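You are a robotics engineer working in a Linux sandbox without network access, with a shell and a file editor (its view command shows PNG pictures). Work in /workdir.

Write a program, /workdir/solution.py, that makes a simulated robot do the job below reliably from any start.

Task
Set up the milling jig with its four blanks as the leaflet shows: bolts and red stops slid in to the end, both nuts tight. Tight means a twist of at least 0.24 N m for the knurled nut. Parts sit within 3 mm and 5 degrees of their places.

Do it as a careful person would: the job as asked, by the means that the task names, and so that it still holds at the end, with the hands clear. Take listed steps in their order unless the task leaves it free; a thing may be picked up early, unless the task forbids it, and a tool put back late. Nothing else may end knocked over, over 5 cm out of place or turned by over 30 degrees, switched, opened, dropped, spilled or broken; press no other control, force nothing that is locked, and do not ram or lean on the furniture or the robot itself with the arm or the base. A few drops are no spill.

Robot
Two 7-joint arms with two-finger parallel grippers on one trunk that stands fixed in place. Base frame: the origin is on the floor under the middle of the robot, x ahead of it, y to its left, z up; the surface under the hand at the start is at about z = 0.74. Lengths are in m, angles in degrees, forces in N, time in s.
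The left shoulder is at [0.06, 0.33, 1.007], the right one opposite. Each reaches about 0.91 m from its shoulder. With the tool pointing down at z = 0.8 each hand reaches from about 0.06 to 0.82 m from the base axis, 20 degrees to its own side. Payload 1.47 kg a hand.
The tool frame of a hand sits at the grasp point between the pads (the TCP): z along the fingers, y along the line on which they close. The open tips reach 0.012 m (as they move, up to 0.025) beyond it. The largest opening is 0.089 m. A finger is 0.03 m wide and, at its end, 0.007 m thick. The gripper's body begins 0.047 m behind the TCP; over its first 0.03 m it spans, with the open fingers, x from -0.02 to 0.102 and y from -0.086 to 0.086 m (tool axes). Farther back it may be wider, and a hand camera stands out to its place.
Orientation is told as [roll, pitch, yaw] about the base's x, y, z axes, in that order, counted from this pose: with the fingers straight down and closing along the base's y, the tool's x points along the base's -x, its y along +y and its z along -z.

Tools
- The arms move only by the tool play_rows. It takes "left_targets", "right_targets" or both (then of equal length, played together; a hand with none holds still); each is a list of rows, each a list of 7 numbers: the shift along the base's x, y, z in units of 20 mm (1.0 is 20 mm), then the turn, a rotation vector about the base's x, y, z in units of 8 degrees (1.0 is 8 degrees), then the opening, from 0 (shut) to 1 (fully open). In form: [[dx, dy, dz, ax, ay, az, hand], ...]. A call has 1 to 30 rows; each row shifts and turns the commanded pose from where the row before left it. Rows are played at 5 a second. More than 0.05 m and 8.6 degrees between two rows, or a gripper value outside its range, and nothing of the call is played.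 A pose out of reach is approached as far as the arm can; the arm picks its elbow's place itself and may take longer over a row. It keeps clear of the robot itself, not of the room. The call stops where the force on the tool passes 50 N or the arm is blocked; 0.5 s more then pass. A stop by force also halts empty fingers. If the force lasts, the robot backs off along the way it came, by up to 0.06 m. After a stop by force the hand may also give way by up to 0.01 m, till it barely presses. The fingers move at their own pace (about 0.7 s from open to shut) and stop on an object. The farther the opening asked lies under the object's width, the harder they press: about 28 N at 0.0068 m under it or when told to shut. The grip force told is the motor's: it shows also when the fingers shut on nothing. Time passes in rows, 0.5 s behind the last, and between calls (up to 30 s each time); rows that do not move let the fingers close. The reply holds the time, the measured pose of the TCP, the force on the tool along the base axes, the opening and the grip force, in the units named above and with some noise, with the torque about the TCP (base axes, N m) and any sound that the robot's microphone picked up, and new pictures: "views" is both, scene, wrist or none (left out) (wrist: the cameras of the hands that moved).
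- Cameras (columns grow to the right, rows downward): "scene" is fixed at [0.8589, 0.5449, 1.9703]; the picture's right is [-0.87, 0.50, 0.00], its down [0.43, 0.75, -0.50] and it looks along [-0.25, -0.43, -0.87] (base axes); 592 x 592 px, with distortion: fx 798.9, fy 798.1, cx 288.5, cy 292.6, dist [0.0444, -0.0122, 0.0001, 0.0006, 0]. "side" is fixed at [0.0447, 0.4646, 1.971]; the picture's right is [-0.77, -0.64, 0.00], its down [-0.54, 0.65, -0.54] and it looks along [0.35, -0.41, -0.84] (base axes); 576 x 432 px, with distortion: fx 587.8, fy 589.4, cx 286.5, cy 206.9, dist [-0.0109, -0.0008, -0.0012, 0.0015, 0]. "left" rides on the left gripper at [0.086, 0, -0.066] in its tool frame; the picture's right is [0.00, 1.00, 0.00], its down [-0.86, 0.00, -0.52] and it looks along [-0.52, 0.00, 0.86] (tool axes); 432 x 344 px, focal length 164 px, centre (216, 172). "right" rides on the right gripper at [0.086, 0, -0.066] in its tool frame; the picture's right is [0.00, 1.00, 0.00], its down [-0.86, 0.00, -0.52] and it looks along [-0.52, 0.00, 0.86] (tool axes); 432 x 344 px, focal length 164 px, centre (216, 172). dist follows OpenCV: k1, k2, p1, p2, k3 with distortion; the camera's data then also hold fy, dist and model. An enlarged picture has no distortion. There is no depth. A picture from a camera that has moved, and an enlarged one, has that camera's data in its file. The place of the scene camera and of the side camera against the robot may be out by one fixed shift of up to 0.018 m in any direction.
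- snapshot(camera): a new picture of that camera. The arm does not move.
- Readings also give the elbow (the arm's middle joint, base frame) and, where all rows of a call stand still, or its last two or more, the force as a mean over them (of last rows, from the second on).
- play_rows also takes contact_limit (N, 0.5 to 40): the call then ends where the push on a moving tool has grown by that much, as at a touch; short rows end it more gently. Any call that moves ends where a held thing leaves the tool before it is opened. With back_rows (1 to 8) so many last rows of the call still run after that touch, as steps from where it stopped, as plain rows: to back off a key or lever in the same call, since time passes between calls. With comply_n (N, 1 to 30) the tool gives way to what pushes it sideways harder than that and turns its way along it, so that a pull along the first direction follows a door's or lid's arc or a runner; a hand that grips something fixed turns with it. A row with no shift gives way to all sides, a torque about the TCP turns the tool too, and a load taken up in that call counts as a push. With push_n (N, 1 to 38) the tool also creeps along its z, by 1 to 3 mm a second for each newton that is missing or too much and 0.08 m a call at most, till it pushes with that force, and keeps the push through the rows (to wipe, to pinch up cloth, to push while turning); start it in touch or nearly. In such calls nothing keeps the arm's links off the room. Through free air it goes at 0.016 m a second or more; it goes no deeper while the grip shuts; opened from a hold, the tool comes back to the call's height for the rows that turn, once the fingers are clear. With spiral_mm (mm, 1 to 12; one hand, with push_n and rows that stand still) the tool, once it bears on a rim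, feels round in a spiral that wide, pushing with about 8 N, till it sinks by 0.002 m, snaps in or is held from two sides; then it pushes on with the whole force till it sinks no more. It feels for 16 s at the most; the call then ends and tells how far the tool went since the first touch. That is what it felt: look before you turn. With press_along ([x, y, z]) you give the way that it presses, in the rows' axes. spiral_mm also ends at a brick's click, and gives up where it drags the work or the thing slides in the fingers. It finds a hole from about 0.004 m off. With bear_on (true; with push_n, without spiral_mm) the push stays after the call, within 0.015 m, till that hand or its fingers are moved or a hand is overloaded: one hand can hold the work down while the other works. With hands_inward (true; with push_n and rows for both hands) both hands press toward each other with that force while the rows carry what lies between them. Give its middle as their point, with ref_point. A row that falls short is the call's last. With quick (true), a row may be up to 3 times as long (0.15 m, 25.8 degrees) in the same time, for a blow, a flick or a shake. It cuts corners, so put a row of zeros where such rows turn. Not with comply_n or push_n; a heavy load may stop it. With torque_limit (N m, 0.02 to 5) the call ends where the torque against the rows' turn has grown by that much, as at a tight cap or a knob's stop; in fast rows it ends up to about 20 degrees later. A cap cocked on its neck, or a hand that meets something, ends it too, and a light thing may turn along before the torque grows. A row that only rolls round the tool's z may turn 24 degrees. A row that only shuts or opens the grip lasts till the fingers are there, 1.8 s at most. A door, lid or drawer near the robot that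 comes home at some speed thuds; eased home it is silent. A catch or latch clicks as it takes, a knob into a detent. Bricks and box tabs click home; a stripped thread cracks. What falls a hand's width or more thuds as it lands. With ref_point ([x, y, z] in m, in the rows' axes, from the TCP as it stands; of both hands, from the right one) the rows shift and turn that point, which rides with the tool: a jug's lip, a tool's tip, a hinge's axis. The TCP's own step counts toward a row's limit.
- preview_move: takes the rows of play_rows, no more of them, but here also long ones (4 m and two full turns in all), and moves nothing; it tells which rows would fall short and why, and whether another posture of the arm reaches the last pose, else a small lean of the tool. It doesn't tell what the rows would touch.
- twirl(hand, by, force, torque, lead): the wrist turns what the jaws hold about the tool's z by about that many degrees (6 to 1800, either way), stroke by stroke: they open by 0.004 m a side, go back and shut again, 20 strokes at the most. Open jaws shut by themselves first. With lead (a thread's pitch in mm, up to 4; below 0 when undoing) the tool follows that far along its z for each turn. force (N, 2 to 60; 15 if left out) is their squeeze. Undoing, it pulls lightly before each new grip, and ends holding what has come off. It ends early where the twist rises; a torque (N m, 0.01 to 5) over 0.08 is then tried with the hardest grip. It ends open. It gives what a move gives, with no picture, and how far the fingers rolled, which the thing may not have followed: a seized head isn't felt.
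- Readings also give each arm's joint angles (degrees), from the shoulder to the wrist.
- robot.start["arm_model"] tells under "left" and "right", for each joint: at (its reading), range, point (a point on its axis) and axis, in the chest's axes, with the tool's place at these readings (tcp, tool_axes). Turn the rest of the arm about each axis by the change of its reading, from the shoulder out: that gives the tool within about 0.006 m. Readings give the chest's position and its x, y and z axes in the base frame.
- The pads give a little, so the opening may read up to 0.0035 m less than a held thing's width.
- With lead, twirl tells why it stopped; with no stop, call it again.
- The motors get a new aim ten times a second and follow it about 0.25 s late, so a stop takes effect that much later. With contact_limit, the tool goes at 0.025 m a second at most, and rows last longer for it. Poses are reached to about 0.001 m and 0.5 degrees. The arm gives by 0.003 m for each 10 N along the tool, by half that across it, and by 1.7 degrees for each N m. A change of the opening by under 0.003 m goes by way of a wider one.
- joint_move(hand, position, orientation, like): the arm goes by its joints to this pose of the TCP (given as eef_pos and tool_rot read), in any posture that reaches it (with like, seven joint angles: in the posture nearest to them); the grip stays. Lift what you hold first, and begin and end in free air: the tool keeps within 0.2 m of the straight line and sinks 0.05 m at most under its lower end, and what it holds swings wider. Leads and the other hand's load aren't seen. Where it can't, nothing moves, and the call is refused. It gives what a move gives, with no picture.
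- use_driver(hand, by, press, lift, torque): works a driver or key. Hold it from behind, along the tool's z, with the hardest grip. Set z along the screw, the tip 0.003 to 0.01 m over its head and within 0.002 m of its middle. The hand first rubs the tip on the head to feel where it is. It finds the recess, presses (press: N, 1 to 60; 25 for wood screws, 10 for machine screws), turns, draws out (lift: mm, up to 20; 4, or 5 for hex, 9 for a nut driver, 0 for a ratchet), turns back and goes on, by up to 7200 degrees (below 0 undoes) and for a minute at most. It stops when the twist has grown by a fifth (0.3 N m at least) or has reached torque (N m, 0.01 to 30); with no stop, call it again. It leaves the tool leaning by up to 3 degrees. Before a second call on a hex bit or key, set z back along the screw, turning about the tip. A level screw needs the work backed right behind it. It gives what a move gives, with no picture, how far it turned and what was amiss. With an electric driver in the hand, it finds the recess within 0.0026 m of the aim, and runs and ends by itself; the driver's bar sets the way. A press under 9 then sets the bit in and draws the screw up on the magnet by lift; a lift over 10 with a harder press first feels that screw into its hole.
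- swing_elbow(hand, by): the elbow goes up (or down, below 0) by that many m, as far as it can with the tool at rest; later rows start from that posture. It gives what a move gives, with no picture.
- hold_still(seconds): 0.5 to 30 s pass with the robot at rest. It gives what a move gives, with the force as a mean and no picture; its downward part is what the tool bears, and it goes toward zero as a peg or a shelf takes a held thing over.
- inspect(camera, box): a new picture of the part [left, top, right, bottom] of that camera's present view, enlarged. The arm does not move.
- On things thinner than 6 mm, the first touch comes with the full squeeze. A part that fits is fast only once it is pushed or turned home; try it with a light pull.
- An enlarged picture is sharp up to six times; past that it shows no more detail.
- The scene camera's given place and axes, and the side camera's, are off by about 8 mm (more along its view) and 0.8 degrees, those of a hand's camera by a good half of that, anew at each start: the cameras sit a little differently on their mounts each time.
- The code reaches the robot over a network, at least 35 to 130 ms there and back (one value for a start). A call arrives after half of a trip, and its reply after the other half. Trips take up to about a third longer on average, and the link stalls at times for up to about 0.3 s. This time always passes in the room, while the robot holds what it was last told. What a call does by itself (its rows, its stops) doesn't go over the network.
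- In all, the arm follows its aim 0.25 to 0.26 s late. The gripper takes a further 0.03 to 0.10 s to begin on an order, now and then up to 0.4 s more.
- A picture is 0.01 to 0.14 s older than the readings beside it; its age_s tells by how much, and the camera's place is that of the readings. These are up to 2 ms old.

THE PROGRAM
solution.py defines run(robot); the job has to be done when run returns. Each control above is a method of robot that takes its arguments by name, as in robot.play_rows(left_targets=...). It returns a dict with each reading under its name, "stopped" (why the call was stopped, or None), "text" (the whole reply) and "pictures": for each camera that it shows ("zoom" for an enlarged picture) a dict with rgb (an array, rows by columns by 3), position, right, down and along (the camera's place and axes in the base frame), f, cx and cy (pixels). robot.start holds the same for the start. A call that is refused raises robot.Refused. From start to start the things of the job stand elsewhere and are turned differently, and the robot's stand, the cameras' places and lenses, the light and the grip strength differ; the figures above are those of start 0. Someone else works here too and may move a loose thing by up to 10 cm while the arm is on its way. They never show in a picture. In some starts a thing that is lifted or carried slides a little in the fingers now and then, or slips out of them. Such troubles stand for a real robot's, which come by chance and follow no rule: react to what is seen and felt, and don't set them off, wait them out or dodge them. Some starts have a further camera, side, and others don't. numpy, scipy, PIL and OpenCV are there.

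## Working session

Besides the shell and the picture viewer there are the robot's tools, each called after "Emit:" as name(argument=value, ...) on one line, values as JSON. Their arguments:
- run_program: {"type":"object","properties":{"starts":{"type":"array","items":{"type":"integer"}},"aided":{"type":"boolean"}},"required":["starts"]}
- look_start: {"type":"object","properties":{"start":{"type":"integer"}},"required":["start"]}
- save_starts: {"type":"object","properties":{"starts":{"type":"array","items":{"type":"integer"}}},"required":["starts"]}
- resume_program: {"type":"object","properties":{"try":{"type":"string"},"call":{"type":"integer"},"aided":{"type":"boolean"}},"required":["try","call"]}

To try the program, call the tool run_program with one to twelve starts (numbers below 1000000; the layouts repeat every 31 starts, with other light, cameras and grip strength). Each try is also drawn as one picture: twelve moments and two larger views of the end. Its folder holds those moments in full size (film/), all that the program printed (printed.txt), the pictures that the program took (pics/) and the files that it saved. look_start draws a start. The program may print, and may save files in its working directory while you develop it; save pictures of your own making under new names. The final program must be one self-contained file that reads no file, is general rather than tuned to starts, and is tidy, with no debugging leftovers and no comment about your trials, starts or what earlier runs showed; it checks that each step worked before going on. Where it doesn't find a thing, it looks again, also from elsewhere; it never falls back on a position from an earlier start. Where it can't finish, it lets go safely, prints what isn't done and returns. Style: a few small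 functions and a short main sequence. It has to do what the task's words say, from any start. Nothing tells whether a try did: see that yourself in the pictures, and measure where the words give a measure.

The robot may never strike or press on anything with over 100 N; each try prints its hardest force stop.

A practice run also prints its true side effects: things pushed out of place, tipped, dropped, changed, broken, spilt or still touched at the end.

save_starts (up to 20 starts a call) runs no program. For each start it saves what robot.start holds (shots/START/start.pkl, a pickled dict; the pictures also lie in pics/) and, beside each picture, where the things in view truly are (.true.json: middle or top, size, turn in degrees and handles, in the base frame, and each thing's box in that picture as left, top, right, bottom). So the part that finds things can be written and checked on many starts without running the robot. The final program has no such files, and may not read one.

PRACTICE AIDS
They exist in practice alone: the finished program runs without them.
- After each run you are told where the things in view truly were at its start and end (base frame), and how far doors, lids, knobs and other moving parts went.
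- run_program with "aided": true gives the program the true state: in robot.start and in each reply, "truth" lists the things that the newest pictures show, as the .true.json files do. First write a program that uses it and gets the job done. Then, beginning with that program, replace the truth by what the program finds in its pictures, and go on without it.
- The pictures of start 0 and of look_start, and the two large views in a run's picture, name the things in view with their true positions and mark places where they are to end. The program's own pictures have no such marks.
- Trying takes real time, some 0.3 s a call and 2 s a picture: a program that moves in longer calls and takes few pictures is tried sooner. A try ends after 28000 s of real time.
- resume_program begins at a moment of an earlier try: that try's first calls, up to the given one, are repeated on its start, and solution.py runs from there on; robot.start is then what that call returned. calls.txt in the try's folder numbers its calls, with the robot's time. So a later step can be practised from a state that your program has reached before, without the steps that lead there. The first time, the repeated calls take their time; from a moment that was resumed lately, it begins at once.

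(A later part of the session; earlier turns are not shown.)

Emit:
run_program(starts=[155,156,157,158,159,160,161,162,163,164,172,173])

```text
start 155: the program ran to its end; ended at 1124 s after 450 calls; force stops 0; side effects: none; picture: runs/031_start155/film.png
truly, at the start (base frame, m): bronze liner middle [0.591, 0.219, 0.757], turned -118.0 degrees; flanged blank middle [0.47, 0.26, 0.771], turned -69.0 degrees; bronze liner middle [0.344, 0.134, 0.757], turned -148.0 degrees; flanged blank middle [0.397, 0.038, 0.771], turned 137.0 degrees; bronze liner middle [0.67, 0.214, 0.757], turned 25.0 degrees; flanged blank middle [0.62, -0.025, 0.771], turned 150.0 degrees; bronze liner middle [0.601, 0.317, 0.757], turned -80.0 degrees; flanged blank middle [0.615, 0.091, 0.771], turned 164.0 degrees; slot bolt middle [0.657, -0.232, 0.79], turned -80.0 degrees; slot stop middle [0.548, -0.287, 0.76], turned -109.0 degrees; bridge clamp middle [0.548, -0.394, 0.747], turned -147.0 degrees; thick washer middle [0.628, -0.327, 0.744], turned -70.0 degrees; slot bolt middle [0.741, -0.256, 0.79], turned -51.0 degrees; slot stop middle [0.449, -0.338, 0.76], turned -118.0 degrees; bridge clamp middle [0.628, -0.128, 0.747], turned -38.0 degrees; thick washer middle [0.482, -0.507, 0.744], turned -58.0 degrees
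truly, at the end (base frame, m): bronze liner middle [0.54, -0.095, 0.777], turned -148.0 degrees; flanged blank middle [0.541, -0.005, 0.791], turned -99.0 degrees; bronze liner middle [0.541, -0.185, 0.777], turned -158.0 degrees; flanged blank middle [0.541, -0.095, 0.791], turned 127.0 degrees; bronze liner middle [0.54, 0.085, 0.777], turned 5.0 degrees; flanged blank middle [0.541, -0.185, 0.791], turned 160.0 degrees; bronze liner middle [0.54, -0.005, 0.777], turned -121.0 degrees; flanged blank middle [0.54, 0.085, 0.791], turned 154.0 degrees; slot bolt middle [0.54, 0.04, 0.811], turned -94.0 degrees; slot stop middle [0.503, -0.14, 0.78], turned -91.0 degrees; bridge clamp middle [0.539, 0.04, 0.829], turned -90.0 degrees; thick washer middle [0.54, 0.04, 0.84], turned -28.0 degrees; slot bolt middle [0.54, -0.14, 0.811], turned -94.0 degrees; slot stop middle [0.503, 0.04, 0.78], turned -91.0 degrees; bridge clamp middle [0.54, -0.14, 0.829], turned -90.0 degrees; thick washer middle [0.54, -0.14, 0.84], turned -17.0 degrees
The jig is set up.

start 156: the program ran to its end; ended at 366 s after 231 calls; force stops 0; side effects: fx stop1 is still touched; picture: runs/031_start156/film.png
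truly, at the start (base frame, m): bronze liner middle [0.293, 0.4, 0.757], turned 17.0 degrees; flanged blank middle [0.662, 0.146, 0.771], turned -23.0 degrees; bronze liner middle [0.432, 0.446, 0.757], turned -71.0 degrees; flanged blank middle [0.72, 0.577, 0.771], turned 94.0 degrees; bronze liner middle [0.412, 0.091, 0.757], turned 123.0 degrees; flanged blank middle [0.765, 0.481, 0.771], turned -164.0 degrees; bronze liner middle [0.463, 0.337, 0.757], turned 46.0 degrees; flanged blank middle [0.675, 0.292, 0.771], turned -59.0 degrees; slot bolt middle [0.685, -0.188, 0.79], turned -66.0 degrees; slot stop middle [0.663, -0.034, 0.76], turned 164.0 degrees; bridge clamp middle [0.421, -0.099, 0.747], turned -180.0 degrees; thick washer middle [0.654, -0.279, 0.744], turned -142.0 degrees; slot bolt middle [0.621, -0.182, 0.79], turned -99.0 degrees; slot stop middle [0.788, -0.228, 0.76], turned 63.0 degrees; bridge clamp middle [0.6, -0.257, 0.747], turned 85.0 degrees; thick washer middle [0.545, -0.306, 0.744], turned 159.0 degrees
truly, at the end (base frame, m): bronze liner middle [0.293, 0.4, 0.757], turned 17.0 degrees; flanged blank middle [0.662, 0.146, 0.771], turned -23.0 degrees; bronze liner middle [0.432, 0.446, 0.757], turned -71.0 degrees; flanged blank middle [0.72, 0.577, 0.771], turned 94.0 degrees; bronze liner middle [0.412, 0.091, 0.757], turned 123.0 degrees; flanged blank middle [0.765, 0.481, 0.771], turned -164.0 degrees; bronze liner middle [0.463, 0.337, 0.757], turned 46.0 degrees; flanged blank middle [0.675, 0.292, 0.771], turned -59.0 degrees; slot bolt middle [0.59, -0.039, 0.81], turned -91.0 degrees; slot stop middle [0.554, 0.14, 0.78], turned -90.0 degrees; bridge clamp middle [0.421, -0.099, 0.747], turned -180.0 degrees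; thick washer middle [0.654, -0.279, 0.744], turned -142.0 degrees; slot bolt middle [0.59, 0.14, 0.81], turned -90.0 degrees; slot stop middle [0.303, -0.233, 0.766], turned -135.0 degrees; bridge clamp middle [0.6, -0.257, 0.747], turned 85.0 degrees; thick washer middle [0.545, -0.306, 0.744], turned 159.0 degrees
Trouble: a bolt slipped out of the right hand
Trouble: something lies where a stop was to be set down
Trouble: something lies where a stop was to be set down
Trouble: something lies where a stop was to be set down
Trouble: something lies where a stop was to be set down
Trouble: something lies where a stop was to be set down
Trouble: something lies where a stop was to be set down
Trouble: something lies where a stop was to be set down
Trouble: something lies where a stop was to be set down
Trouble: something lies where a stop was to be set down
Trouble: something lies where a stop was to be set down
Trouble: something lies where a stop was to be set down
Trouble: something lies where a stop was to be set down
Trouble: something lies where a stop was to be set down
Trouble: something lies where a stop was to be set down
Trouble: there is no free spot for the stop
Trouble: there is no free spot for the stop
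Trouble: there is no free spot for the stop
Trouble: there is no free spot for the stop
Not done, as there is no free spot for the stop. Still to be mounted: stop, pin, liner, liner, liner, liner, blank, blank, blank, blank, clamp, clamp, washer, washer, nut, nut.
The right hand is not at home: there is no free spot for the stop

start 157: the program ran to its end; ended at 1157 s after 454 calls; force stops 0; side effects: none; picture: runs/031_start157/film.png
truly, at the start (base frame, m): bronze liner middle [0.667, 0.107, 0.757], turned -17.0 degrees; flanged blank middle [0.627, 0.306, 0.771], turned -65.0 degrees; bronze liner middle [0.438, 0.278, 0.757], turned -66.0 degrees; flanged blank middle [0.397, 0.457, 0.771], turned 81.0 degrees; bronze liner middle [0.743, 0.422, 0.757], turned -132.0 degrees; flanged blank middle [0.676, 0.63, 0.771], turned -148.0 degrees; bronze liner middle [0.534, 0.594, 0.757], turned -155.0 degrees; flanged blank middle [0.606, 0.46, 0.771], turned -167.0 degrees; slot bolt middle [0.697, -0.113, 0.79], turned -66.0 degrees; slot stop middle [0.592, -0.132, 0.76], turned -103.0 degrees; bridge clamp middle [0.388, -0.038, 0.747], turned -49.0 degrees; thick washer middle [0.695, -0.039, 0.744], turned 68.0 degrees; slot bolt middle [0.677, -0.184, 0.79], turned -95.0 degrees; slot stop middle [0.477, -0.143, 0.76], turned 52.0 degrees; bridge clamp middle [0.362, -0.13, 0.747], turned -2.0 degrees; thick washer middle [0.52, -0.383, 0.744], turned -179.0 degrees
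truly, at the end (base frame, m): bronze liner middle [0.59, 0.235, 0.777], turned -57.0 degrees; flanged blank middle [0.591, 0.235, 0.791], turned -75.0 degrees; bronze liner middle [0.589, 0.145, 0.777], turned -85.0 degrees; flanged blank middle [0.59, 0.055, 0.791], turned 31.0 degrees; bronze liner middle [0.59, -0.035, 0.777], turned 176.0 degrees; flanged blank middle [0.589, 0.145, 0.791], turned 162.0 degrees; bronze liner middle [0.59, 0.055, 0.777], turned 145.0 degrees; flanged blank middle [0.591, -0.035, 0.791], turned 143.0 degrees; slot bolt middle [0.589, 0.01, 0.811], turned -94.0 degrees; slot stop middle [0.553, 0.19, 0.78], turned -91.0 degrees; bridge clamp middle [0.59, 0.191, 0.829], turned -90.0 degrees; thick washer middle [0.59, 0.19, 0.84], turned 87.0 degrees; slot bolt middle [0.59, 0.19, 0.811], turned -94.0 degrees; slot stop middle [0.552, 0.01, 0.78], turned -91.0 degrees; bridge clamp middle [0.589, 0.011, 0.829], turned 89.0 degrees; thick washer middle [0.589, 0.01, 0.84], turned -139.0 degrees
Trouble: a nut is no longer where it was
The jig is set up.

start 158: the program ran to its end; ended at 1316 s after 517 calls; force stops 0; side effects: none; picture: runs/031_start158/film.png
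truly, at the start (base frame, m): bronze liner middle [0.491, 0.076, 0.757], turned -95.0 degrees; flanged blank middle [0.681, -0.144, 0.771], turned 158.0 degrees; bronze liner middle [0.426, -0.136, 0.757], turned -80.0 degrees; flanged blank middle [0.793, 0.136, 0.771], turned -148.0 degrees; bronze liner middle [0.589, 0.329, 0.757], turned -166.0 degrees; flanged blank middle [0.614, 0.093, 0.771], turned -139.0 degrees; bronze liner middle [0.693, 0.337, 0.757], turned 44.0 degrees; flanged blank middle [0.611, 0.208, 0.771], turned -19.0 degrees; slot bolt middle [0.621, -0.391, 0.79], turned -80.0 degrees; slot stop middle [0.696, -0.267, 0.76], turned -152.0 degrees; bridge clamp middle [0.357, -0.212, 0.747], turned -45.0 degrees; thick washer middle [0.333, -0.304, 0.744], turned -7.0 degrees; slot bolt middle [0.584, -0.48, 0.79], turned -87.0 degrees; slot stop middle [0.64, -0.459, 0.76], turned -77.0 degrees; bridge clamp middle [0.714, -0.573, 0.747], turned -176.0 degrees; thick washer middle [0.476, -0.322, 0.744], turned 45.0 degrees
truly, at the end (base frame, m): bronze liner middle [0.59, -0.285, 0.777], turned -91.0 degrees; flanged blank middle [0.59, -0.284, 0.791], turned 179.0 degrees; bronze liner middle [0.591, -0.195, 0.777], turned -64.0 degrees; flanged blank middle [0.59, -0.016, 0.791], turned -168.0 degrees; bronze liner middle [0.59, -0.104, 0.777], turned 150.0 degrees; flanged blank middle [0.591, -0.195, 0.791], turned -169.0 degrees; bronze liner middle [0.59, -0.015, 0.777], turned 4.0 degrees; flanged blank middle [0.591, -0.104, 0.791], turned -52.0 degrees; slot bolt middle [0.59, -0.06, 0.811], turned -92.0 degrees; slot stop middle [0.553, -0.059, 0.78], turned -90.0 degrees; bridge clamp middle [0.59, -0.06, 0.829],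 turned -90.0 degrees; thick washer middle [0.589, -0.06, 0.84], turned 7.0 degrees; slot bolt middle [0.59, -0.24, 0.811], turned -94.0 degrees; slot stop middle [0.553, -0.24, 0.78], turned -91.0 degrees; bridge clamp middle [0.59, -0.24, 0.829], turned -90.0 degrees; thick washer middle [0.59, -0.24, 0.84], turned 53.0 degrees
Trouble: a stop has slid in the fingers
Trouble: a liner is no longer where it was
The jig is set up.

start 159: the program ran to its end; ended at 1235 s after 507 calls; force stops 0; side effects: none; picture: runs/031_start159/film.png
truly, at the start (base frame, m): bronze liner middle [0.484, -0.057, 0.757], turned 145.0 degrees; flanged blank middle [0.373, 0.194, 0.771], turned -158.0 degrees; bronze liner middle [0.635, 0.262, 0.757], turned 158.0 degrees; flanged blank middle [0.709, 0.028, 0.771], turned -105.0 degrees; bronze liner middle [0.681, 0.468, 0.757], turned -166.0 degrees; flanged blank middle [0.757, 0.369, 0.771], turned -91.0 degrees; bronze liner middle [0.437, 0.336, 0.757], turned -59.0 degrees; flanged blank middle [0.769, 0.206, 0.771], turned -91.0 degrees; slot bolt middle [0.757, -0.278, 0.79], turned -106.0 degrees; slot stop middle [0.767, -0.143, 0.76], turned 159.0 degrees; bridge clamp middle [0.452, -0.448, 0.747], turned 73.0 degrees; thick washer middle [0.524, -0.342, 0.744], turned 118.0 degrees; slot bolt middle [0.672, -0.366, 0.79], turned -125.0 degrees; slot stop middle [0.722, -0.393, 0.76], turned -15.0 degrees; bridge clamp middle [0.649, -0.311, 0.747], turned 178.0 degrees; thick washer middle [0.534, -0.408, 0.744], turned 166.0 degrees
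truly, at the end (base frame, m): bronze liner middle [0.64, -0.185, 0.777], turned 154.0 degrees; flanged blank middle [0.639, -0.185, 0.791], turned -177.0 degrees; bronze liner middle [0.641, -0.004, 0.777], turned 130.0 degrees; flanged blank middle [0.641, -0.004, 0.791], turned -65.0 degrees; bronze liner middle [0.64, 0.086, 0.777], turned 152.0 degrees; flanged blank middle [0.64, -0.095, 0.791], turned -131.0 degrees; bronze liner middle [0.64, -0.094, 0.777], turned -98.0 degrees; flanged blank middle [0.64, 0.086, 0.791], turned -111.0 degrees; slot bolt middle [0.64, -0.14, 0.811], turned -94.0 degrees; slot stop middle [0.603, -0.14, 0.78], turned -91.0 degrees; bridge clamp middle [0.64, 0.041, 0.829], turned 90.0 degrees; thick washer middle [0.639, -0.14, 0.84], turned 130.0 degrees; slot bolt middle [0.639, 0.04, 0.811], turned -94.0 degrees; slot stop middle [0.602, 0.04, 0.78], turned -90.0 degrees; bridge clamp middle [0.64, -0.14, 0.829], turned -90.0 degrees; thick washer middle [0.639, 0.041, 0.84], turned -157.0 degrees
The jig is set up.

start 160: the program ran to its end; ended at 1128 s after 459 calls; force stops 0; side effects: none; picture: runs/031_start160/film.png
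truly, at the start (base frame, m): bronze liner middle [0.625, 0.369, 0.757], turned -148.0 degrees; flanged blank middle [0.615, 0.024, 0.771], turned -169.0 degrees; bronze liner middle [0.31, 0.248, 0.757], turned -167.0 degrees; flanged blank middle [0.424, 0.398, 0.771], turned 10.0 degrees; bronze liner middle [0.309, 0.033, 0.757], turned -44.0 degrees; flanged blank middle [0.402, -0.021, 0.771], turned 36.0 degrees; bronze liner middle [0.607, 0.176, 0.757], turned -85.0 degrees; flanged blank middle [0.748, 0.191, 0.771], turned 67.0 degrees; slot bolt middle [0.652, -0.219, 0.79], turned -122.0 degrees; slot stop middle [0.435, -0.334, 0.76], turned -92.0 degrees; bridge clamp middle [0.626, -0.452, 0.747], turned 86.0 degrees; thick washer middle [0.408, -0.403, 0.744], turned -89.0 degrees; slot bolt middle [0.682, -0.405, 0.79], turned -84.0 degrees; slot stop middle [0.612, -0.375, 0.76], turned -86.0 degrees; bridge clamp middle [0.358, -0.275, 0.747], turned 124.0 degrees; thick washer middle [0.349, -0.534, 0.744], turned -179.0 degrees
truly, at the end (base frame, m): bronze liner middle [0.54, -0.055, 0.777], turned 162.0 degrees; flanged blank middle [0.541, -0.235, 0.791], turned -170.0 degrees; bronze liner middle [0.541, -0.144, 0.777], turned 163.0 degrees; flanged blank middle [0.54, -0.055, 0.791], turned -40.0 degrees; bronze liner middle [0.54, -0.235, 0.777], turned -54.0 degrees; flanged blank middle [0.541, -0.144, 0.791], turned 36.0 degrees; bronze liner middle [0.54, 0.035, 0.777], turned -106.0 degrees; flanged blank middle [0.54, 0.035, 0.791], turned 46.0 degrees; slot bolt middle [0.539, -0.01, 0.811], turned -94.0 degrees; slot stop middle [0.502, -0.19, 0.78], turned -91.0 degrees; bridge clamp middle [0.539, -0.009, 0.829], turned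 90.0 degrees; thick washer middle [0.54, -0.189, 0.84], turned -60.0 degrees; slot bolt middle [0.539, -0.19, 0.811], turned -94.0 degrees; slot stop middle [0.502, -0.01, 0.78], turned -91.0 degrees; bridge clamp middle [0.54, -0.189, 0.829], turned 90.0 degrees; thick washer middle [0.54, -0.01, 0.84], turned -114.0 degrees
The jig is set up.

start 161: the program ran to its end; ended at 367 s after 227 calls; force stops 0; side effects: fx liner0 is still touched; picture: runs/031_start161/film.png
truly, at the start (base frame, m): bronze liner middle [0.372, 0.071, 0.757], turned -147.0 degrees; flanged blank middle [0.609, 0.033, 0.771], turned -150.0 degrees; bronze liner middle [0.266, 0.277, 0.757], turned -51.0 degrees; flanged blank middle [0.636, 0.268, 0.771], turned -174.0 degrees; bronze liner middle [0.592, 0.408, 0.757], turned -105.0 degrees; flanged blank middle [0.51, 0.303, 0.771], turned -105.0 degrees; bronze liner middle [0.389, 0.223, 0.757], turned -21.0 degrees; flanged blank middle [0.612, 0.117, 0.771], turned 85.0 degrees; slot bolt middle [0.611, -0.207, 0.79], turned -55.0 degrees; slot stop middle [0.417, -0.172, 0.76], turned -83.0 degrees; bridge clamp middle [0.756, -0.285, 0.747], turned 38.0 degrees; thick washer middle [0.586, -0.435, 0.744], turned -52.0 degrees; slot bolt middle [0.555, -0.347, 0.79], turned -128.0 degrees; slot stop middle [0.537, -0.281, 0.76], turned -100.0 degrees; bridge clamp middle [0.448, -0.333, 0.747], turned -171.0 degrees; thick washer middle [0.478, -0.494, 0.744], turned 179.0 degrees
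truly, at the end (base frame, m): bronze liner middle [0.37, -0.09, 0.8], turned -162.0 degrees; flanged blank middle [0.609, 0.033, 0.771], turned -150.0 degrees; bronze liner middle [0.266, 0.277, 0.757], turned -51.0 degrees; flanged blank middle [0.636, 0.268, 0.771], turned -174.0 degrees; bronze liner middle [0.592, 0.408, 0.757], turned -105.0 degrees; flanged blank middle [0.51, 0.303, 0.771], turned -105.0 degrees; bronze liner middle [0.389, 0.223, 0.757], turned -21.0 degrees; flanged blank middle [0.612, 0.117, 0.771], turned 85.0 degrees; slot bolt middle [0.54, -0.14, 0.81], turned -90.0 degrees; slot stop middle [0.504, 0.04, 0.78], turned -90.0 degrees; bridge clamp middle [0.756, -0.285, 0.747], turned 38.0 degrees; thick washer middle [0.586, -0.435, 0.744], turned -52.0 degrees; slot bolt middle [0.54, 0.04, 0.81], turned -90.0 degrees; slot stop middle [0.504, -0.14, 0.78], turned -90.0 degrees; bridge clamp middle [0.448, -0.333, 0.747], turned -171.0 degrees; thick washer middle [0.478, -0.494, 0.744], turned 179.0 degrees
Trouble: a liner isn't seen in the fingers
Trouble: a liner isn't seen in the fingers
Trouble: a liner isn't seen in the fingers
Trouble: a liner isn't seen in the fingers
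Trouble: a liner isn't seen in the fingers
Trouble: a liner isn't seen in the fingers
Trouble: a liner isn't seen in the fingers
Trouble: a liner isn't seen in the fingers
Trouble: a liner isn't seen in the fingers
Trouble: a liner isn't seen in the fingers
Trouble: a liner isn't seen in the fingers
Trouble: a liner isn't seen in the fingers
Trouble: a liner isn't seen in the fingers
Trouble: a liner isn't seen in the fingers
Trouble: a liner isn't seen in the fingers
Trouble: a liner isn't seen in the fingers
Trouble: a liner isn't seen in the fingers
Trouble: a liner isn't seen in the fingers
Not done, as a liner isn't seen in the fingers. Still to be mounted: liner, liner, liner, liner, blank, blank, blank, blank, clamp, clamp, washer, washer, nut, nut.
The right hand is not at home: a liner isn't seen in the fingers

start 162: the program ran to its end; ended at 1568 s after 623 calls; force stops 0; side effects: none; picture: runs/031_start162/film.png
truly, at the start (base frame, m): bronze liner middle [0.48, 0.397, 0.757], turned -76.0 degrees; flanged blank middle [0.75, 0.435, 0.771], turned 107.0 degrees; bronze liner middle [0.599, 0.345, 0.757], turned -3.0 degrees; flanged blank middle [0.485, 0.214, 0.771], turned 52.0 degrees; bronze liner middle [0.871, 0.312, 0.757], turned -82.0 degrees; flanged blank middle [0.726, 0.219, 0.771], turned -4.0 degrees; bronze liner middle [0.8, 0.283, 0.757], turned 172.0 degrees; flanged blank middle [0.377, 0.434, 0.771], turned 96.0 degrees; slot bolt middle [0.739, -0.129, 0.79], turned -121.0 degrees; slot stop middle [0.736, -0.078, 0.76], turned -119.0 degrees; bridge clamp middle [0.741, -0.415, 0.747], turned -26.0 degrees; thick washer middle [0.732, 0.014, 0.744], turned 130.0 degrees; slot bolt middle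 [0.679, -0.272, 0.79], turned -84.0 degrees; slot stop middle [0.624, -0.252, 0.76], turned -105.0 degrees; bridge clamp middle [0.828, -0.262, 0.747], turned 166.0 degrees; thick washer middle [0.479, -0.173, 0.744], turned 25.0 degrees
truly, at the end (base frame, m): bronze liner middle [0.64, -0.085, 0.777], turned -116.0 degrees; flanged blank middle [0.64, 0.185, 0.791], turned 77.0 degrees; bronze liner middle [0.64, 0.005, 0.777], turned -43.0 degrees; flanged blank middle [0.64, -0.086, 0.791], turned 22.0 degrees; bronze liner middle [0.641, 0.185, 0.777], turned -102.0 degrees; flanged blank middle [0.641, 0.094, 0.791], turned -24.0 degrees; bronze liner middle [0.64, 0.095, 0.777], turned 152.0 degrees; flanged blank middle [0.64, 0.005, 0.791], turned 47.0 degrees; slot bolt middle [0.639, 0.14, 0.811], turned -92.0 degrees; slot stop middle [0.603, -0.04, 0.78], turned -90.0 degrees; bridge clamp middle [0.639, 0.141, 0.829], turned 89.0 degrees; thick washer middle [0.639, -0.04, 0.84], turned 127.0 degrees; slot bolt middle [0.64, -0.04, 0.811], turned -94.0 degrees; slot stop middle [0.602, 0.14, 0.78], turned -90.0 degrees; bridge clamp middle [0.639, -0.04, 0.829], turned -90.0 degrees; thick washer middle [0.639, 0.141, 0.84], turned 46.0 degrees
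The jig is set up.

start 163: the program ran to its end; ended at 1178 s after 479 calls; force stops 0; side effects: none; picture: runs/031_start163/film.png
truly, at the start (base frame, m): bronze liner middle [0.347, 0.244, 0.757], turned 74.0 degrees; flanged blank middle [0.656, 0.009, 0.771], turned -171.0 degrees; bronze liner middle [0.389, 0.132, 0.757], turned 116.0 degrees; flanged blank middle [0.803, 0.386, 0.771], turned -78.0 degrees; bronze liner middle [0.45, 0.357, 0.757], turned 86.0 degrees; flanged blank middle [0.538, 0.281, 0.771], turned -8.0 degrees; bronze liner middle [0.505, 0.547, 0.757], turned 7.0 degrees; flanged blank middle [0.656, 0.465, 0.771], turned -54.0 degrees; slot bolt middle [0.688, -0.154, 0.79], turned -103.0 degrees; slot stop middle [0.667, -0.065, 0.76], turned 113.0 degrees; bridge clamp middle [0.606, -0.39, 0.747], turned 82.0 degrees; thick washer middle [0.629, -0.156, 0.744], turned 91.0 degrees; slot bolt middle [0.548, -0.275, 0.79], turned -120.0 degrees; slot stop middle [0.585, -0.226, 0.76], turned -66.0 degrees; bridge clamp middle [0.368, -0.406, 0.747], turned 110.0 degrees; thick washer middle [0.616, -0.283, 0.744], turned 121.0 degrees
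truly, at the end (base frame, m): bronze liner middle [0.591, 0.005, 0.777], turned -136.0 degrees; flanged blank middle [0.591, -0.085, 0.791], turned 179.0 degrees; bronze liner middle [0.591, -0.084, 0.777], turned 106.0 degrees; flanged blank middle [0.59, 0.185, 0.791], turned -118.0 degrees; bronze liner middle [0.59, 0.185, 0.777], turned 69.0 degrees; flanged blank middle [0.59, 0.095, 0.791], turned -28.0 degrees; bronze liner middle [0.59, 0.095, 0.777], turned -43.0 degrees; flanged blank middle [0.591, 0.004, 0.791], turned -103.0 degrees; slot bolt middle [0.589, -0.04, 0.811], turned -94.0 degrees; slot stop middle [0.552, 0.14, 0.78], turned -91.0 degrees; bridge clamp middle [0.59, 0.14, 0.829], turned 90.0 degrees; thick washer middle [0.589, -0.039, 0.84], turned 100.0 degrees; slot bolt middle [0.589, 0.14, 0.811], turned -94.0 degrees; slot stop middle [0.552, -0.04, 0.78], turned -91.0 degrees; bridge clamp middle [0.589, -0.039, 0.829], turned 90.0 degrees; thick washer middle [0.59, 0.141, 0.84], turned 151.0 degrees
Trouble: a liner is no longer where it was
Trouble: the way to a blank is not as planned
The jig is set up.

start 164: the program ran to its end; ended at 277 s after 206 calls; force stops 0; side effects: none; picture: runs/031_start164/film.png
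truly, at the start (base frame, m): bronze liner middle [0.441, 0.221, 0.757], turned 64.0 degrees; flanged blank middle [0.605, 0.305, 0.771], turned -4.0 degrees; bronze liner middle [0.679, 0.318, 0.757], turned -82.0 degrees; flanged blank middle [0.639, 0.419, 0.771], turned -101.0 degrees; bronze liner middle [0.838, 0.352, 0.757], turned 25.0 degrees; flanged blank middle [0.689, 0.2, 0.771], turned -73.0 degrees; bronze liner middle [0.552, 0.512, 0.757], turned -1.0 degrees; flanged blank middle [0.387, 0.351, 0.771], turned -77.0 degrees; slot bolt middle [0.585, -0.115, 0.79], turned -60.0 degrees; slot stop middle [0.725, 0.066, 0.76], turned 138.0 degrees; bridge clamp middle [0.428, -0.429, 0.747], turned -154.0 degrees; thick washer middle [0.415, -0.026, 0.744], turned -178.0 degrees; slot bolt middle [0.657, -0.207, 0.79], turned -95.0 degrees; slot stop middle [0.547, -0.202, 0.76], turned -84.0 degrees; bridge clamp middle [0.803, -0.228, 0.747], turned -66.0 degrees; thick washer middle [0.478, -0.163, 0.744], turned -2.0 degrees
truly, at the end (base frame, m): bronze liner middle [0.441, 0.221, 0.757], turned 64.0 degrees; flanged blank middle [0.605, 0.305, 0.771], turned -4.0 degrees; bronze liner middle [0.679, 0.318, 0.757], turned -82.0 degrees; flanged blank middle [0.639, 0.419, 0.771], turned -101.0 degrees; bronze liner middle [0.838, 0.352, 0.757], turned 25.0 degrees; flanged blank middle [0.689, 0.2, 0.771], turned -73.0 degrees; bronze liner middle [0.552, 0.512, 0.757], turned -1.0 degrees; flanged blank middle [0.387, 0.351, 0.771], turned -77.0 degrees; slot bolt middle [0.59, 0.19, 0.81], turned -90.0 degrees; slot stop middle [0.725, 0.066, 0.76], turned 138.0 degrees; bridge clamp middle [0.428, -0.429, 0.747], turned -154.0 degrees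; thick washer middle [0.415, -0.026, 0.744], turned -178.0 degrees; slot bolt middle [0.59, 0.01, 0.81], turned -90.0 degrees; slot stop middle [0.554, 0.19, 0.78], turned -90.0 degrees; bridge clamp middle [0.803, -0.228, 0.747], turned -66.0 degrees; thick washer middle [0.478, -0.163, 0.744], turned -2.0 degrees
Trouble: the right hand doesn't get to its place
Trouble: the right hand doesn't get to its place
Trouble: the right hand doesn't get to its place
Trouble: the right hand doesn't get to its place
Trouble: the right hand doesn't get to its place
Trouble: the right hand doesn't get to its place
Trouble: the right hand doesn't get to its place
Trouble: the right hand doesn't get to its place
Trouble: the right hand doesn't get to its place
Trouble: the right hand doesn't get to its place
Trouble: the right hand doesn't get to its place
Trouble: the right hand doesn't get to its place
Trouble: the right hand doesn't get to its place
Trouble: the right hand doesn't get to its place
Trouble: the right hand doesn't get to its place
Trouble: the right hand doesn't get to its place
Trouble: the right hand doesn't get to its place
Trouble: the right hand doesn't get to its place
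Not done, as the right hand doesn't get to its place. Still to be mounted: stop, pin, liner, liner, liner, liner, blank, blank, blank, blank, clamp, clamp, washer, washer, nut, nut.
The right hand is not at home: the right hand doesn't get to its place

start 172: the program ran to its end; ended at 1168 s after 463 calls; force stops 0; side effects: none; picture: runs/031_start172/film.png
truly, at the start (base frame, m): bronze liner middle [0.382, 0.339, 0.757], turned 31.0 degrees; flanged blank middle [0.554, 0.215, 0.771], turned 57.0 degrees; bronze liner middle [0.659, 0.457, 0.757], turned 80.0 degrees; flanged blank middle [0.459, 0.174, 0.771], turned -16.0 degrees; bronze liner middle [0.54, 0.488, 0.757], turned 12.0 degrees; flanged blank middle [0.571, 0.388, 0.771], turned -10.0 degrees; bronze liner middle [0.497, 0.297, 0.757], turned 90.0 degrees; flanged blank middle [0.66, 0.351, 0.771], turned -64.0 degrees; slot bolt middle [0.744, -0.109, 0.79], turned -68.0 degrees; slot stop middle [0.72, -0.215, 0.76], turned -11.0 degrees; bridge clamp middle [0.566, -0.251, 0.747], turned -118.0 degrees; thick washer middle [0.436, 0.077, 0.744], turned -84.0 degrees; slot bolt middle [0.665, -0.222, 0.79], turned -88.0 degrees; slot stop middle [0.718, -0.29, 0.76], turned -51.0 degrees; bridge clamp middle [0.871, -0.21, 0.747], turned -62.0 degrees; thick washer middle [0.619, -0.431, 0.744], turned -174.0 degrees
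truly, at the end (base frame, m): bronze liner middle [0.591, -0.135, 0.777], turned -20.0 degrees; flanged blank middle [0.591, 0.135, 0.791], turned 47.0 degrees; bronze liner middle [0.59, 0.045, 0.777], turned 29.0 degrees; flanged blank middle [0.591, -0.134, 0.791], turned -37.0 degrees; bronze liner middle [0.59, 0.135, 0.777], turned -28.0 degrees; flanged blank middle [0.591, 0.045, 0.791], turned -50.0 degrees; bronze liner middle [0.591, -0.045, 0.777], turned 51.0 degrees; flanged blank middle [0.591, -0.045, 0.791], turned -104.0 degrees; slot bolt middle [0.59, -0.09, 0.811], turned -94.0 degrees; slot stop middle [0.553, 0.09, 0.78], turned -91.0 degrees; bridge clamp middle [0.59, 0.09, 0.829], turned -90.0 degrees; thick washer middle [0.59, -0.09, 0.84], turned -104.0 degrees; slot bolt middle [0.59, 0.09, 0.811], turned -94.0 degrees; slot stop middle [0.553, -0.09, 0.78], turned -91.0 degrees; bridge clamp middle [0.59, -0.09, 0.829], turned -90.0 degrees; thick washer middle [0.59, 0.09, 0.84], turned -118.0 degrees
The jig is set up.

start 173: the program ran to its end; ended at 2118 s after 1159 calls; force stops 1, the hardest at 50 N; side effects: none; picture: runs/031_start173/film.png
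truly, at the start (base frame, m): bronze liner middle [0.407, 0.189, 0.757], turned -159.0 degrees; flanged blank middle [0.641, 0.219, 0.771], turned -35.0 degrees; bronze liner middle [0.551, 0.24, 0.757], turned -175.0 degrees; flanged blank middle [0.728, -0.044, 0.771], turned 70.0 degrees; bronze liner middle [0.627, 0.311, 0.757], turned -79.0 degrees; flanged blank middle [0.708, 0.116, 0.771], turned -5.0 degrees; bronze liner middle [0.735, 0.434, 0.757], turned 17.0 degrees; flanged blank middle [0.425, -0.015, 0.771], turned 179.0 degrees; slot bolt middle [0.79, -0.301, 0.79], turned -119.0 degrees; slot stop middle [0.73, -0.212, 0.76], turned -69.0 degrees; bridge clamp middle [0.648, -0.494, 0.747], turned 56.0 degrees; thick washer middle [0.454, -0.114, 0.744], turned -72.0 degrees; slot bolt middle [0.638, -0.271, 0.79], turned -87.0 degrees; slot stop middle [0.54, -0.34, 0.76], turned -102.0 degrees; bridge clamp middle [0.821, -0.427, 0.747], turned 144.0 degrees; thick washer middle [0.79, -0.121, 0.744], turned -78.0 degrees
truly, at the end (base frame, m): bronze liner middle [0.639, -0.184, 0.777], turned -167.0 degrees; flanged blank middle [0.641, -0.004, 0.791], turned -54.0 degrees; bronze liner middle [0.641, -0.094, 0.777], turned 165.0 degrees; flanged blank middle [0.641, -0.094, 0.791], turned 50.0 degrees; bronze liner middle [0.64, -0.004, 0.777], turned -109.0 degrees; flanged blank middle [0.641, 0.085, 0.791], turned -15.0 degrees; bronze liner middle [0.641, 0.085, 0.777], turned 49.0 degrees; flanged blank middle [0.639, -0.184, 0.791], turned 168.0 degrees; slot bolt middle [0.639, -0.14, 0.81], turned -92.0 degrees; slot stop middle [0.602, -0.14, 0.78], turned -91.0 degrees; bridge clamp middle [0.639, 0.04, 0.829], turned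 90.0 degrees; thick washer middle [0.64, 0.039, 0.84], turned -83.0 degrees; slot bolt middle [0.64, 0.04, 0.81], turned -90.0 degrees; slot stop middle [0.603, 0.04, 0.78], turned -90.0 degrees; bridge clamp middle [0.639, -0.141, 0.829], turned 89.0 degrees; thick washer middle [0.649, -0.139, 0.848], turned -71.0 degrees
Trouble: a liner is no longer where it was
Trouble: a washer doesn't sit right
Trouble: a washer is no longer where it was
Trouble: no washer stands ready
Trouble: no washer stands ready
Trouble: a washer is no longer where it was
Trouble: no washer stands ready
Trouble: no washer stands ready
Trouble: no washer stands ready
Trouble: no washer stands ready
Not done, as no washer stands ready. Still to be mounted: washer, nut, nut.
```

```bash
cd /workdir && cat src/c_arm.py src/d_bench.py
```

```text
# ---------------------------------------------------------------- arms

FULL_OPENING = 0.089
ROW_UNITS = np.array([0.02] * 3 + [np.radians(8)] * 3)


class Trouble(Exception):
    """A step went wrong; it may be tried again."""


def tool_at(x, y, z, yaw, lean=0.0):
    return at(x, y, z, yaw, lean) @ DOWN


def raised(pose, by):
    return at(z=by) @ pose


def aimed(point, yaw, lean, distance):
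    """The tool pose from which the camera looks straight at a point."""
    pose = tool_at(0, 0, 0, yaw, lean)
    return at(*point - apply(pose @ LENS, [0, 0, distance])) @ pose


def eased(count):
    """Shares of a way after each of so many rows, gentle at both ends."""
    speed = np.minimum(1, np.minimum(np.arange(count) + 0.7, np.arange(count)[::-1] + 0.6) / 1.7)
    return np.cumsum(speed) / speed.sum()


class Arm:
    def __init__(self, robot, name):
        self.robot, self.name, self.side = robot, name, 1 if name == "left" else -1
        self.reply = robot.start
        self.asked = self.opening
        self.mount, self.unbias = np.eye(4), np.eye(4)      # correct its camera's place, in its own and in base axes
        self.wood = np.array([140, 115, 85], np.float32)    # the table's colour in its camera
        self.load, self.width = None, 0.0                   # the thing held, posed in the tool frame
        self.scatter, self.readings = np.zeros(6), 1        # from the pose read to the pose commanded
        self.failures = []                                  # the poses at which it came to grief
        self.shoulder = np.array([0.06, 0.33 * self.side, 1.007])
        self.home = tool_at(0.36, 0.56 * self.side, 1.02, 90 * self.side)

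    def read(self, key):
        return np.array(self.reply[f"{self.name}_{key}"])

    @property
    def pose(self):
        return at(*self.read("eef_pos"), *self.read("tool_rot")[::-1]) @ DOWN

    @property
    def aim(self):
        """The commanded pose; the tool comes to rest a little off it, differently each time."""
        return twisted(self.pose, self.scatter)

    @property
    def opening(self):
        return float(self.read("opening"))

    def bearing(self, pose):
        x, y = pose[:2, 3] - self.shoulder[:2]
        return np.degrees(np.arctan2(y, x))

    def winding(self, pose):
        """The hand's turn against the arm; the wrist's stops are near 0 and 360."""
        return (np.degrees(np.arctan2(-pose[0, 1], pose[1, 1])) - self.bearing(pose)) % 360

    def slack(self, pose):
        """How much farther the arm could stretch at this pose; below 0 if it doesn't get there."""
        wound, lean = abs(self.winding(pose) - 180), tilt(pose @ DOWN)
        if wound > (172 if lean < 8 else 135) or (lean > 45 and wound < 70):     # there the wrist would hang low
            return -1.0
        axis = pose[:3, 2]
        hub = pose[:3, 3] - 0.247 * axis - self.shoulder
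        along = hub @ axis
        stretch = np.hypot(along, norm(hub - along * axis) - 0.076)
        return min(0.645 - stretch, stretch - 0.17)

    def failure(self, pose, what):
        self.failures.append(pose)
        return Trouble(f"the {self.name} hand {what}")

    def has_failed(self, pose):
        """How often something went wrong with the hand turned like this, at this place or over it."""
        return sum(apart(pose, other) < 0.03 and norm((pose - other)[:3, :3]) < 0.6 for other in self.failures)

    def way(self, start, end, wound):
        """The poses after each row of a straight move that keeps the wrist, wound so far, within its stops."""
        first, last = (np.r_[pose[:3, 3], angles(pose @ DOWN)] for pose in (start, end))
        change = last - first
        change[3:] = wrapped(change[3:])
        if abs(change[3]) > 12 or apart(start, end) > 0.08:
            change[3] = self.winding(end) - wound + self.bearing(end) - self.bearing(start)
        count = 1
        while np.diff(eased(count), prepend=0).max() * max(norm(change[:3]) / 0.045, norm(change[3:]) / 8.3) > 1:
            count += 1
        return [at(*first + share * change) @ DOWN for share in eased(count)]

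    def row(self, twist=(0,) * 6):
        return (twist / ROW_UNITS).tolist() + [min(1.0, self.asked / FULL_OPENING)]

    def rows(self, *poses, stride=1):
        rows, last, wound = [], self.aim, 180 + self.side * self.read("joint angles")[6]
        for goal in poses:
            for pose in self.way(last, goal, wound + wrapped(self.winding(last) - wound))[::-stride][::-1]:
                rows.append(self.row(twist_between(last, pose)))
                last, wound = pose, wound + wrapped(self.winding(pose) - wound)
        return rows

    def manages(self, *poses):
        """Whether the arm would get through these poses, for its joints and for the rest of the robot."""
        try:
            reply = self.robot.preview_move(**{f"{self.name}_targets": self.rows(*poses, stride=6)})
        except self.robot.Refused as refusal:  # DBG
            log("TROUBLE", "preview refused", refusal); return False  # DBG
        except self.robot.Refused:
            return False
        log2("      preview", len(poses), reply["text"][:200])  # DBG
        return "fall short" not in reply["text"]

    def call(self, control, **options):
        """Use a control of the robot; the answer is why it was stopped, or None."""
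        try:
            self.reply = getattr(self.robot, control)(**options)
        except self.robot.Refused as refusal:
            raise Trouble(f"the {self.name} arm refused: {refusal}") from None
        log_call(self, control, options)  # DBG
        self.scatter, self.readings = np.zeros(6), 1
        return self.reply["stopped"]

    def follow(self, aim, readings, rows, stopped):
        """Keep track of the commanded pose through these rows, as a running mean over the readings."""
        twists = np.array(rows)[:, :6] * ROW_UNITS
        for twist in twists:
            aim = twisted(aim, twist)
        scatter, moved = twist_between(self.pose, aim) * [1, 1, 0, 1, 1, 1], twists.any()
        if stopped:
            scatter -= twists[-1] * (scatter @ twists[-1]) / (twists[-1] @ twists[-1] + 1e-12)
        log2("        scatter", (scatter * [1e3, 1e3, 1e3, 57, 57, 57]).round(1), readings)  # DBG
        if norm(scatter[:3]) < 0.004 and norm(scatter[3:]) < 0.025:
            self.scatter, self.readings = scatter * (1 - moved / (readings + 1)), min(7, readings + moved)

    def play(self, rows, **options):
        for first in range(0, len(rows), 30):
            aim, readings, batch = self.aim, self.readings, rows[first:first + 30]
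            stopped = self.call("play_rows", **{f"{self.name}_targets": batch}, **options)
            if "push_n" not in options:
                self.follow(aim, readings, batch, stopped)
            if self.load and self.opening < self.width - 0.006:
                name, self.load = self.load.shape.name, None
                raise Trouble(f"a {name} slipped out of the {self.name} hand")
            if stopped:
                return stopped

    def move(self, *poses):
        """Move through free air."""
        stopped = self.play(self.rows(*poses) + [self.row()])
        if stopped:
            raise self.failure(poses[-1], f"was stopped: {stopped}")

    def feel(self, shift, force):
        """Move slowly, and more so at both ends; the answer is whether the tool touched something."""
        count = int(norm(shift) / 0.0015) + 1
        marks = [mark for mark in range(count + 1) if mark <= 9 or mark >= count - 7 or mark % 20 == 0]
        rows = [self.row(np.r_[shift * step / count, 0, 0, 0]) for step in np.diff(marks)]
        return self.play(rows, contact_limit=force) is not None

    def way_to(self, pose):
        return (pose - self.aim)[:3, 3]

    def reach(self, pose):
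        for _ in range(3):
            if norm(self.way_to(pose)) < 0.004 and norm(pose - self.pose) < 0.03:
                return
            self.move(pose)
        raise self.failure(pose, "doesn't get to its place")

    def grip(self, opening):
        self.asked = opening
        self.play([self.row()])

    def regrip(self, shift):
        """Let the load stand by itself for a moment, grip it again and shift it."""
        self.asked = self.width + 0.005
        loose, self.asked = [self.row()] * 3, 0
        self.play(loose + [self.row(), self.row(np.r_[shift, 0, 0, 0])])

    def straighten_elbow(self):
        """Bring the elbow back over the line from shoulder to hand, with the hand where it is."""
        joints, pose = self.read("joint angles"), self.pose
        like = [-self.side * self.bearing(pose), joints[1] * np.cos(np.radians(joints[2])), 0, joints[3], 0,
                joints[5], self.side * (self.winding(pose) - 180)]
        self.call("joint_move", hand=self.name, position=self.read("eef_pos").tolist(),
                  orientation=self.read("tool_rot").tolist(), like=[float(angle) for angle in like])

    def look(self):
        return View(self, self.robot.snapshot(camera=self.name)["pictures"][self.name], wide=True)

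    def look_at(self, point, radius):
        """An enlarged picture of a ball around this point."""
        x, y, depth = apply(inv(self.pose @ LENS), point)
        size = np.array([216, 172])
        half = size * np.clip(163.5 * radius * norm([x, y, depth]) / depth ** 2 / 172, 1 / 6, 1)
        middle = np.clip(size + 163.5 * np.array([x, y]) / depth, half, 2 * size - half)
        box = [int(round(value)) for value in (*middle - half, *middle + half)]
        return View(self, self.robot.inspect(camera=self.name, box=box)["pictures"]["zoom"], wide=False)


# ---------------------------------------------------------------- what stands where

def find_jig(views):
    """The jig's pose, roughly, or None."""
    fits = [(None, 0.5)]
    for x, y, turn, _ in blobs(layer(views, JIG.colour, TABLE + JIG.level), JIG.skin, range(-20, 21, 5), 8, 3):
        guess = at(x, y, TABLE, turn)
        for view in sorted(views, key=lambda view: apart(view.pose, guess))[:2]:
            fits.append(spot_jig(view, guess, (-3, 0, 3)))
    log("jig", [(fit[0][:3, 3], fit[1]) for fit in fits[1:]])  # DBG
    pose = max(fits, key=lambda fit: fit[1])[0]
    return None if pose is None else raised(pose, TABLE - pose[2, 3])


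def find_furniture(views, jig):
    """The leaflet behind the jig, and the bin."""
    leaflet, score = locate(views, LEAFLET, jig @ at(0.2, pitch=30), 0.12, range(-24, 25, 2), step=0.006)
    log("leaflet", leaflet[:2, 3], angles(leaflet), score)  # DBG
    furniture = [Thing(LEAFLET, leaflet)]
    for x, y, turn, _ in blobs(layer(views, BIN.colour, TABLE + BIN.level), BIN.skin, [0], 8, 1):
        pose, score = locate(views, BIN, at(x, y, TABLE, turn), 0.08, range(-12, 13, 3), step=0.005)
        log("bin", x, y, pose[:2, 3], angles(pose)[0], score)  # DBG
        if score > 0.3:
            furniture.append(Thing(BIN, pose))
    return furniture


def sightings(views, rest, known):
    """Places where a part seems to rest in this way, each with the weight of its evidence."""
    shape = rest.shape
    shares = layer(views, shape.colour, rest.middle[2] if rest.toppled else TABLE + shape.level)
    for x, y, turn, _ in blobs(shares, rest.skin, rest.turns(15)[:12], 3, shape.count + 6):
        thing = Thing(shape, at(x, y, 0, turn) @ rest.pose)
        if any(other.covers(thing) for other in known):
            continue
        near = sorted((view for view in views if view.shows(thing, known)),
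                      key=lambda view: apart(view.pose, thing.pose))[:3]
        if near:
            span = 0.02 if rest.toppled else 0.008
            thing.pose, score = locate(near, shape, thing.pose, span, rest.turns(15), known, step=0.002)
            log2("   seen", shape.name, thing.middle[:2], round(tilt(thing.pose)), angles(thing.pose)[0], score)  # DBG
            if score > 0.3:
                yield (score - 0.25) * len(shape.edges(UP)), thing


def recognise(views, thing, known):
    """Find how a sighted part rests, from close pictures; the answer is the quality of that fit, and the part."""
    fits = [locate(views, thing.shape, at(*thing.middle[:2]) @ rest.pose, 0.024, rest.turns(4), known, step=0.002)
            for rest in thing.shape.rests]
    pose, score = max(fits, key=lambda fit: fit[1])
    log("   recognise", thing.shape.name, Thing(thing.shape, pose).middle, round(tilt(pose)), angles(pose)[0], [fit[1] for fit in fits])  # DBG
    for view in views: dump("recognise_" + thing.shape.name, view, (thing.shape, pose, known))  # DBG
    part = Thing(thing.shape, pose)
    return min(score, worst_quality(views, part, known) + 0.15), part


class Bench:
    """The arms, and all that is known of the table."""

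    def __init__(self, robot):
        self.arms = [Arm(robot, "left"), Arm(robot, "right")]
        self.arm = self.arms[1]     # the one at work; the other waits at home
        self.jig, self.furniture, self.loose, self.mounted = None, [], [], []
        self.searches = 0           # in vain, one after the other

    def imagined(self, loose, more=()):
        """The table with only these loose parts, and with more seats filled."""
        bench = copy(self)
        bench.loose, bench.mounted = list(loose), self.mounted + list(more)
        return bench

    def things(self, *but):
        return [thing for thing in [Thing(JIG, self.jig)] + self.furniture + self.loose + self.mounted
                if thing not in but]

    def missing(self, shape):
        return shape.count - sum(part.shape is shape for part in self.loose + self.mounted + [self.arm.load] if part)

    @property
    def complete(self):
        return not any(self.missing(shape) for shape in PARTS)

    def has_gone(self, part, view):
        others = self.things(part)
        return (view.shows(part, others)
                and locate([view], part.shape, part.pose, 0.004, others=others, step=0.002)[1] < 0.3)

    def note(self, thing, gone=()):
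        """Take a sighting into the list of loose parts: as one of those gone from their places, or as a new one."""
        was = [part for part in gone if part.shape is thing.shape]
        if not (self.is_free(thing, gone) and (was or self.missing(thing.shape))):
            return False
        if was:
            part = min(was, key=lambda part: apart(part.pose, thing.pose))
            log("   moved", part.shape.name, part.pose[:2, 3], thing.pose[:2, 3], round(tilt(thing.pose)))  # DBG
            part.pose = thing.pose
            gone.remove(part)
        else:
            log("   found", thing.shape.name, thing.pose[:2, 3], round(tilt(thing.pose)))  # DBG
            self.loose.append(thing)
        return True

    def could_hold(self, part):
        """Whether a part would be over the table, and not where another is."""
        return (part.skin[:, 2].min() > TABLE - 0.004
                and all(norm(part.middle - other.middle) > 0.012 for other in self.loose + self.mounted))

    def nooks(self, near):
        """Points around a pose where a part may have come to rest on or against something, the nearest first."""
        skins = np.vstack([thing.skin for thing in self.things()])
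        feet = KDTree(skins[skins[:, 2] < TABLE + 0.05])
        points = [np.r_[near[:2, 3] + step, TABLE + 0.037] for step in product(spaced(-0.24, 0.24, 0.08), repeat=2)]
        return sorted((point for point in points if feet.query(point)[0] < 0.065),
                      key=lambda point: norm(point - near[:3, 3]))

    def is_over_table(self, point):
        x, y, _ = apply(inv(self.jig), point)
        return -0.35 < x < 0.4 and abs(y) < 0.66

    def is_free(self, thing, gone):
        """Whether a thing would be on the table, and not where another is."""
        return (self.is_over_table(thing.middle)
                and not any(other.covers(thing) or thing.covers(other) for other in self.things(*gone)))
```

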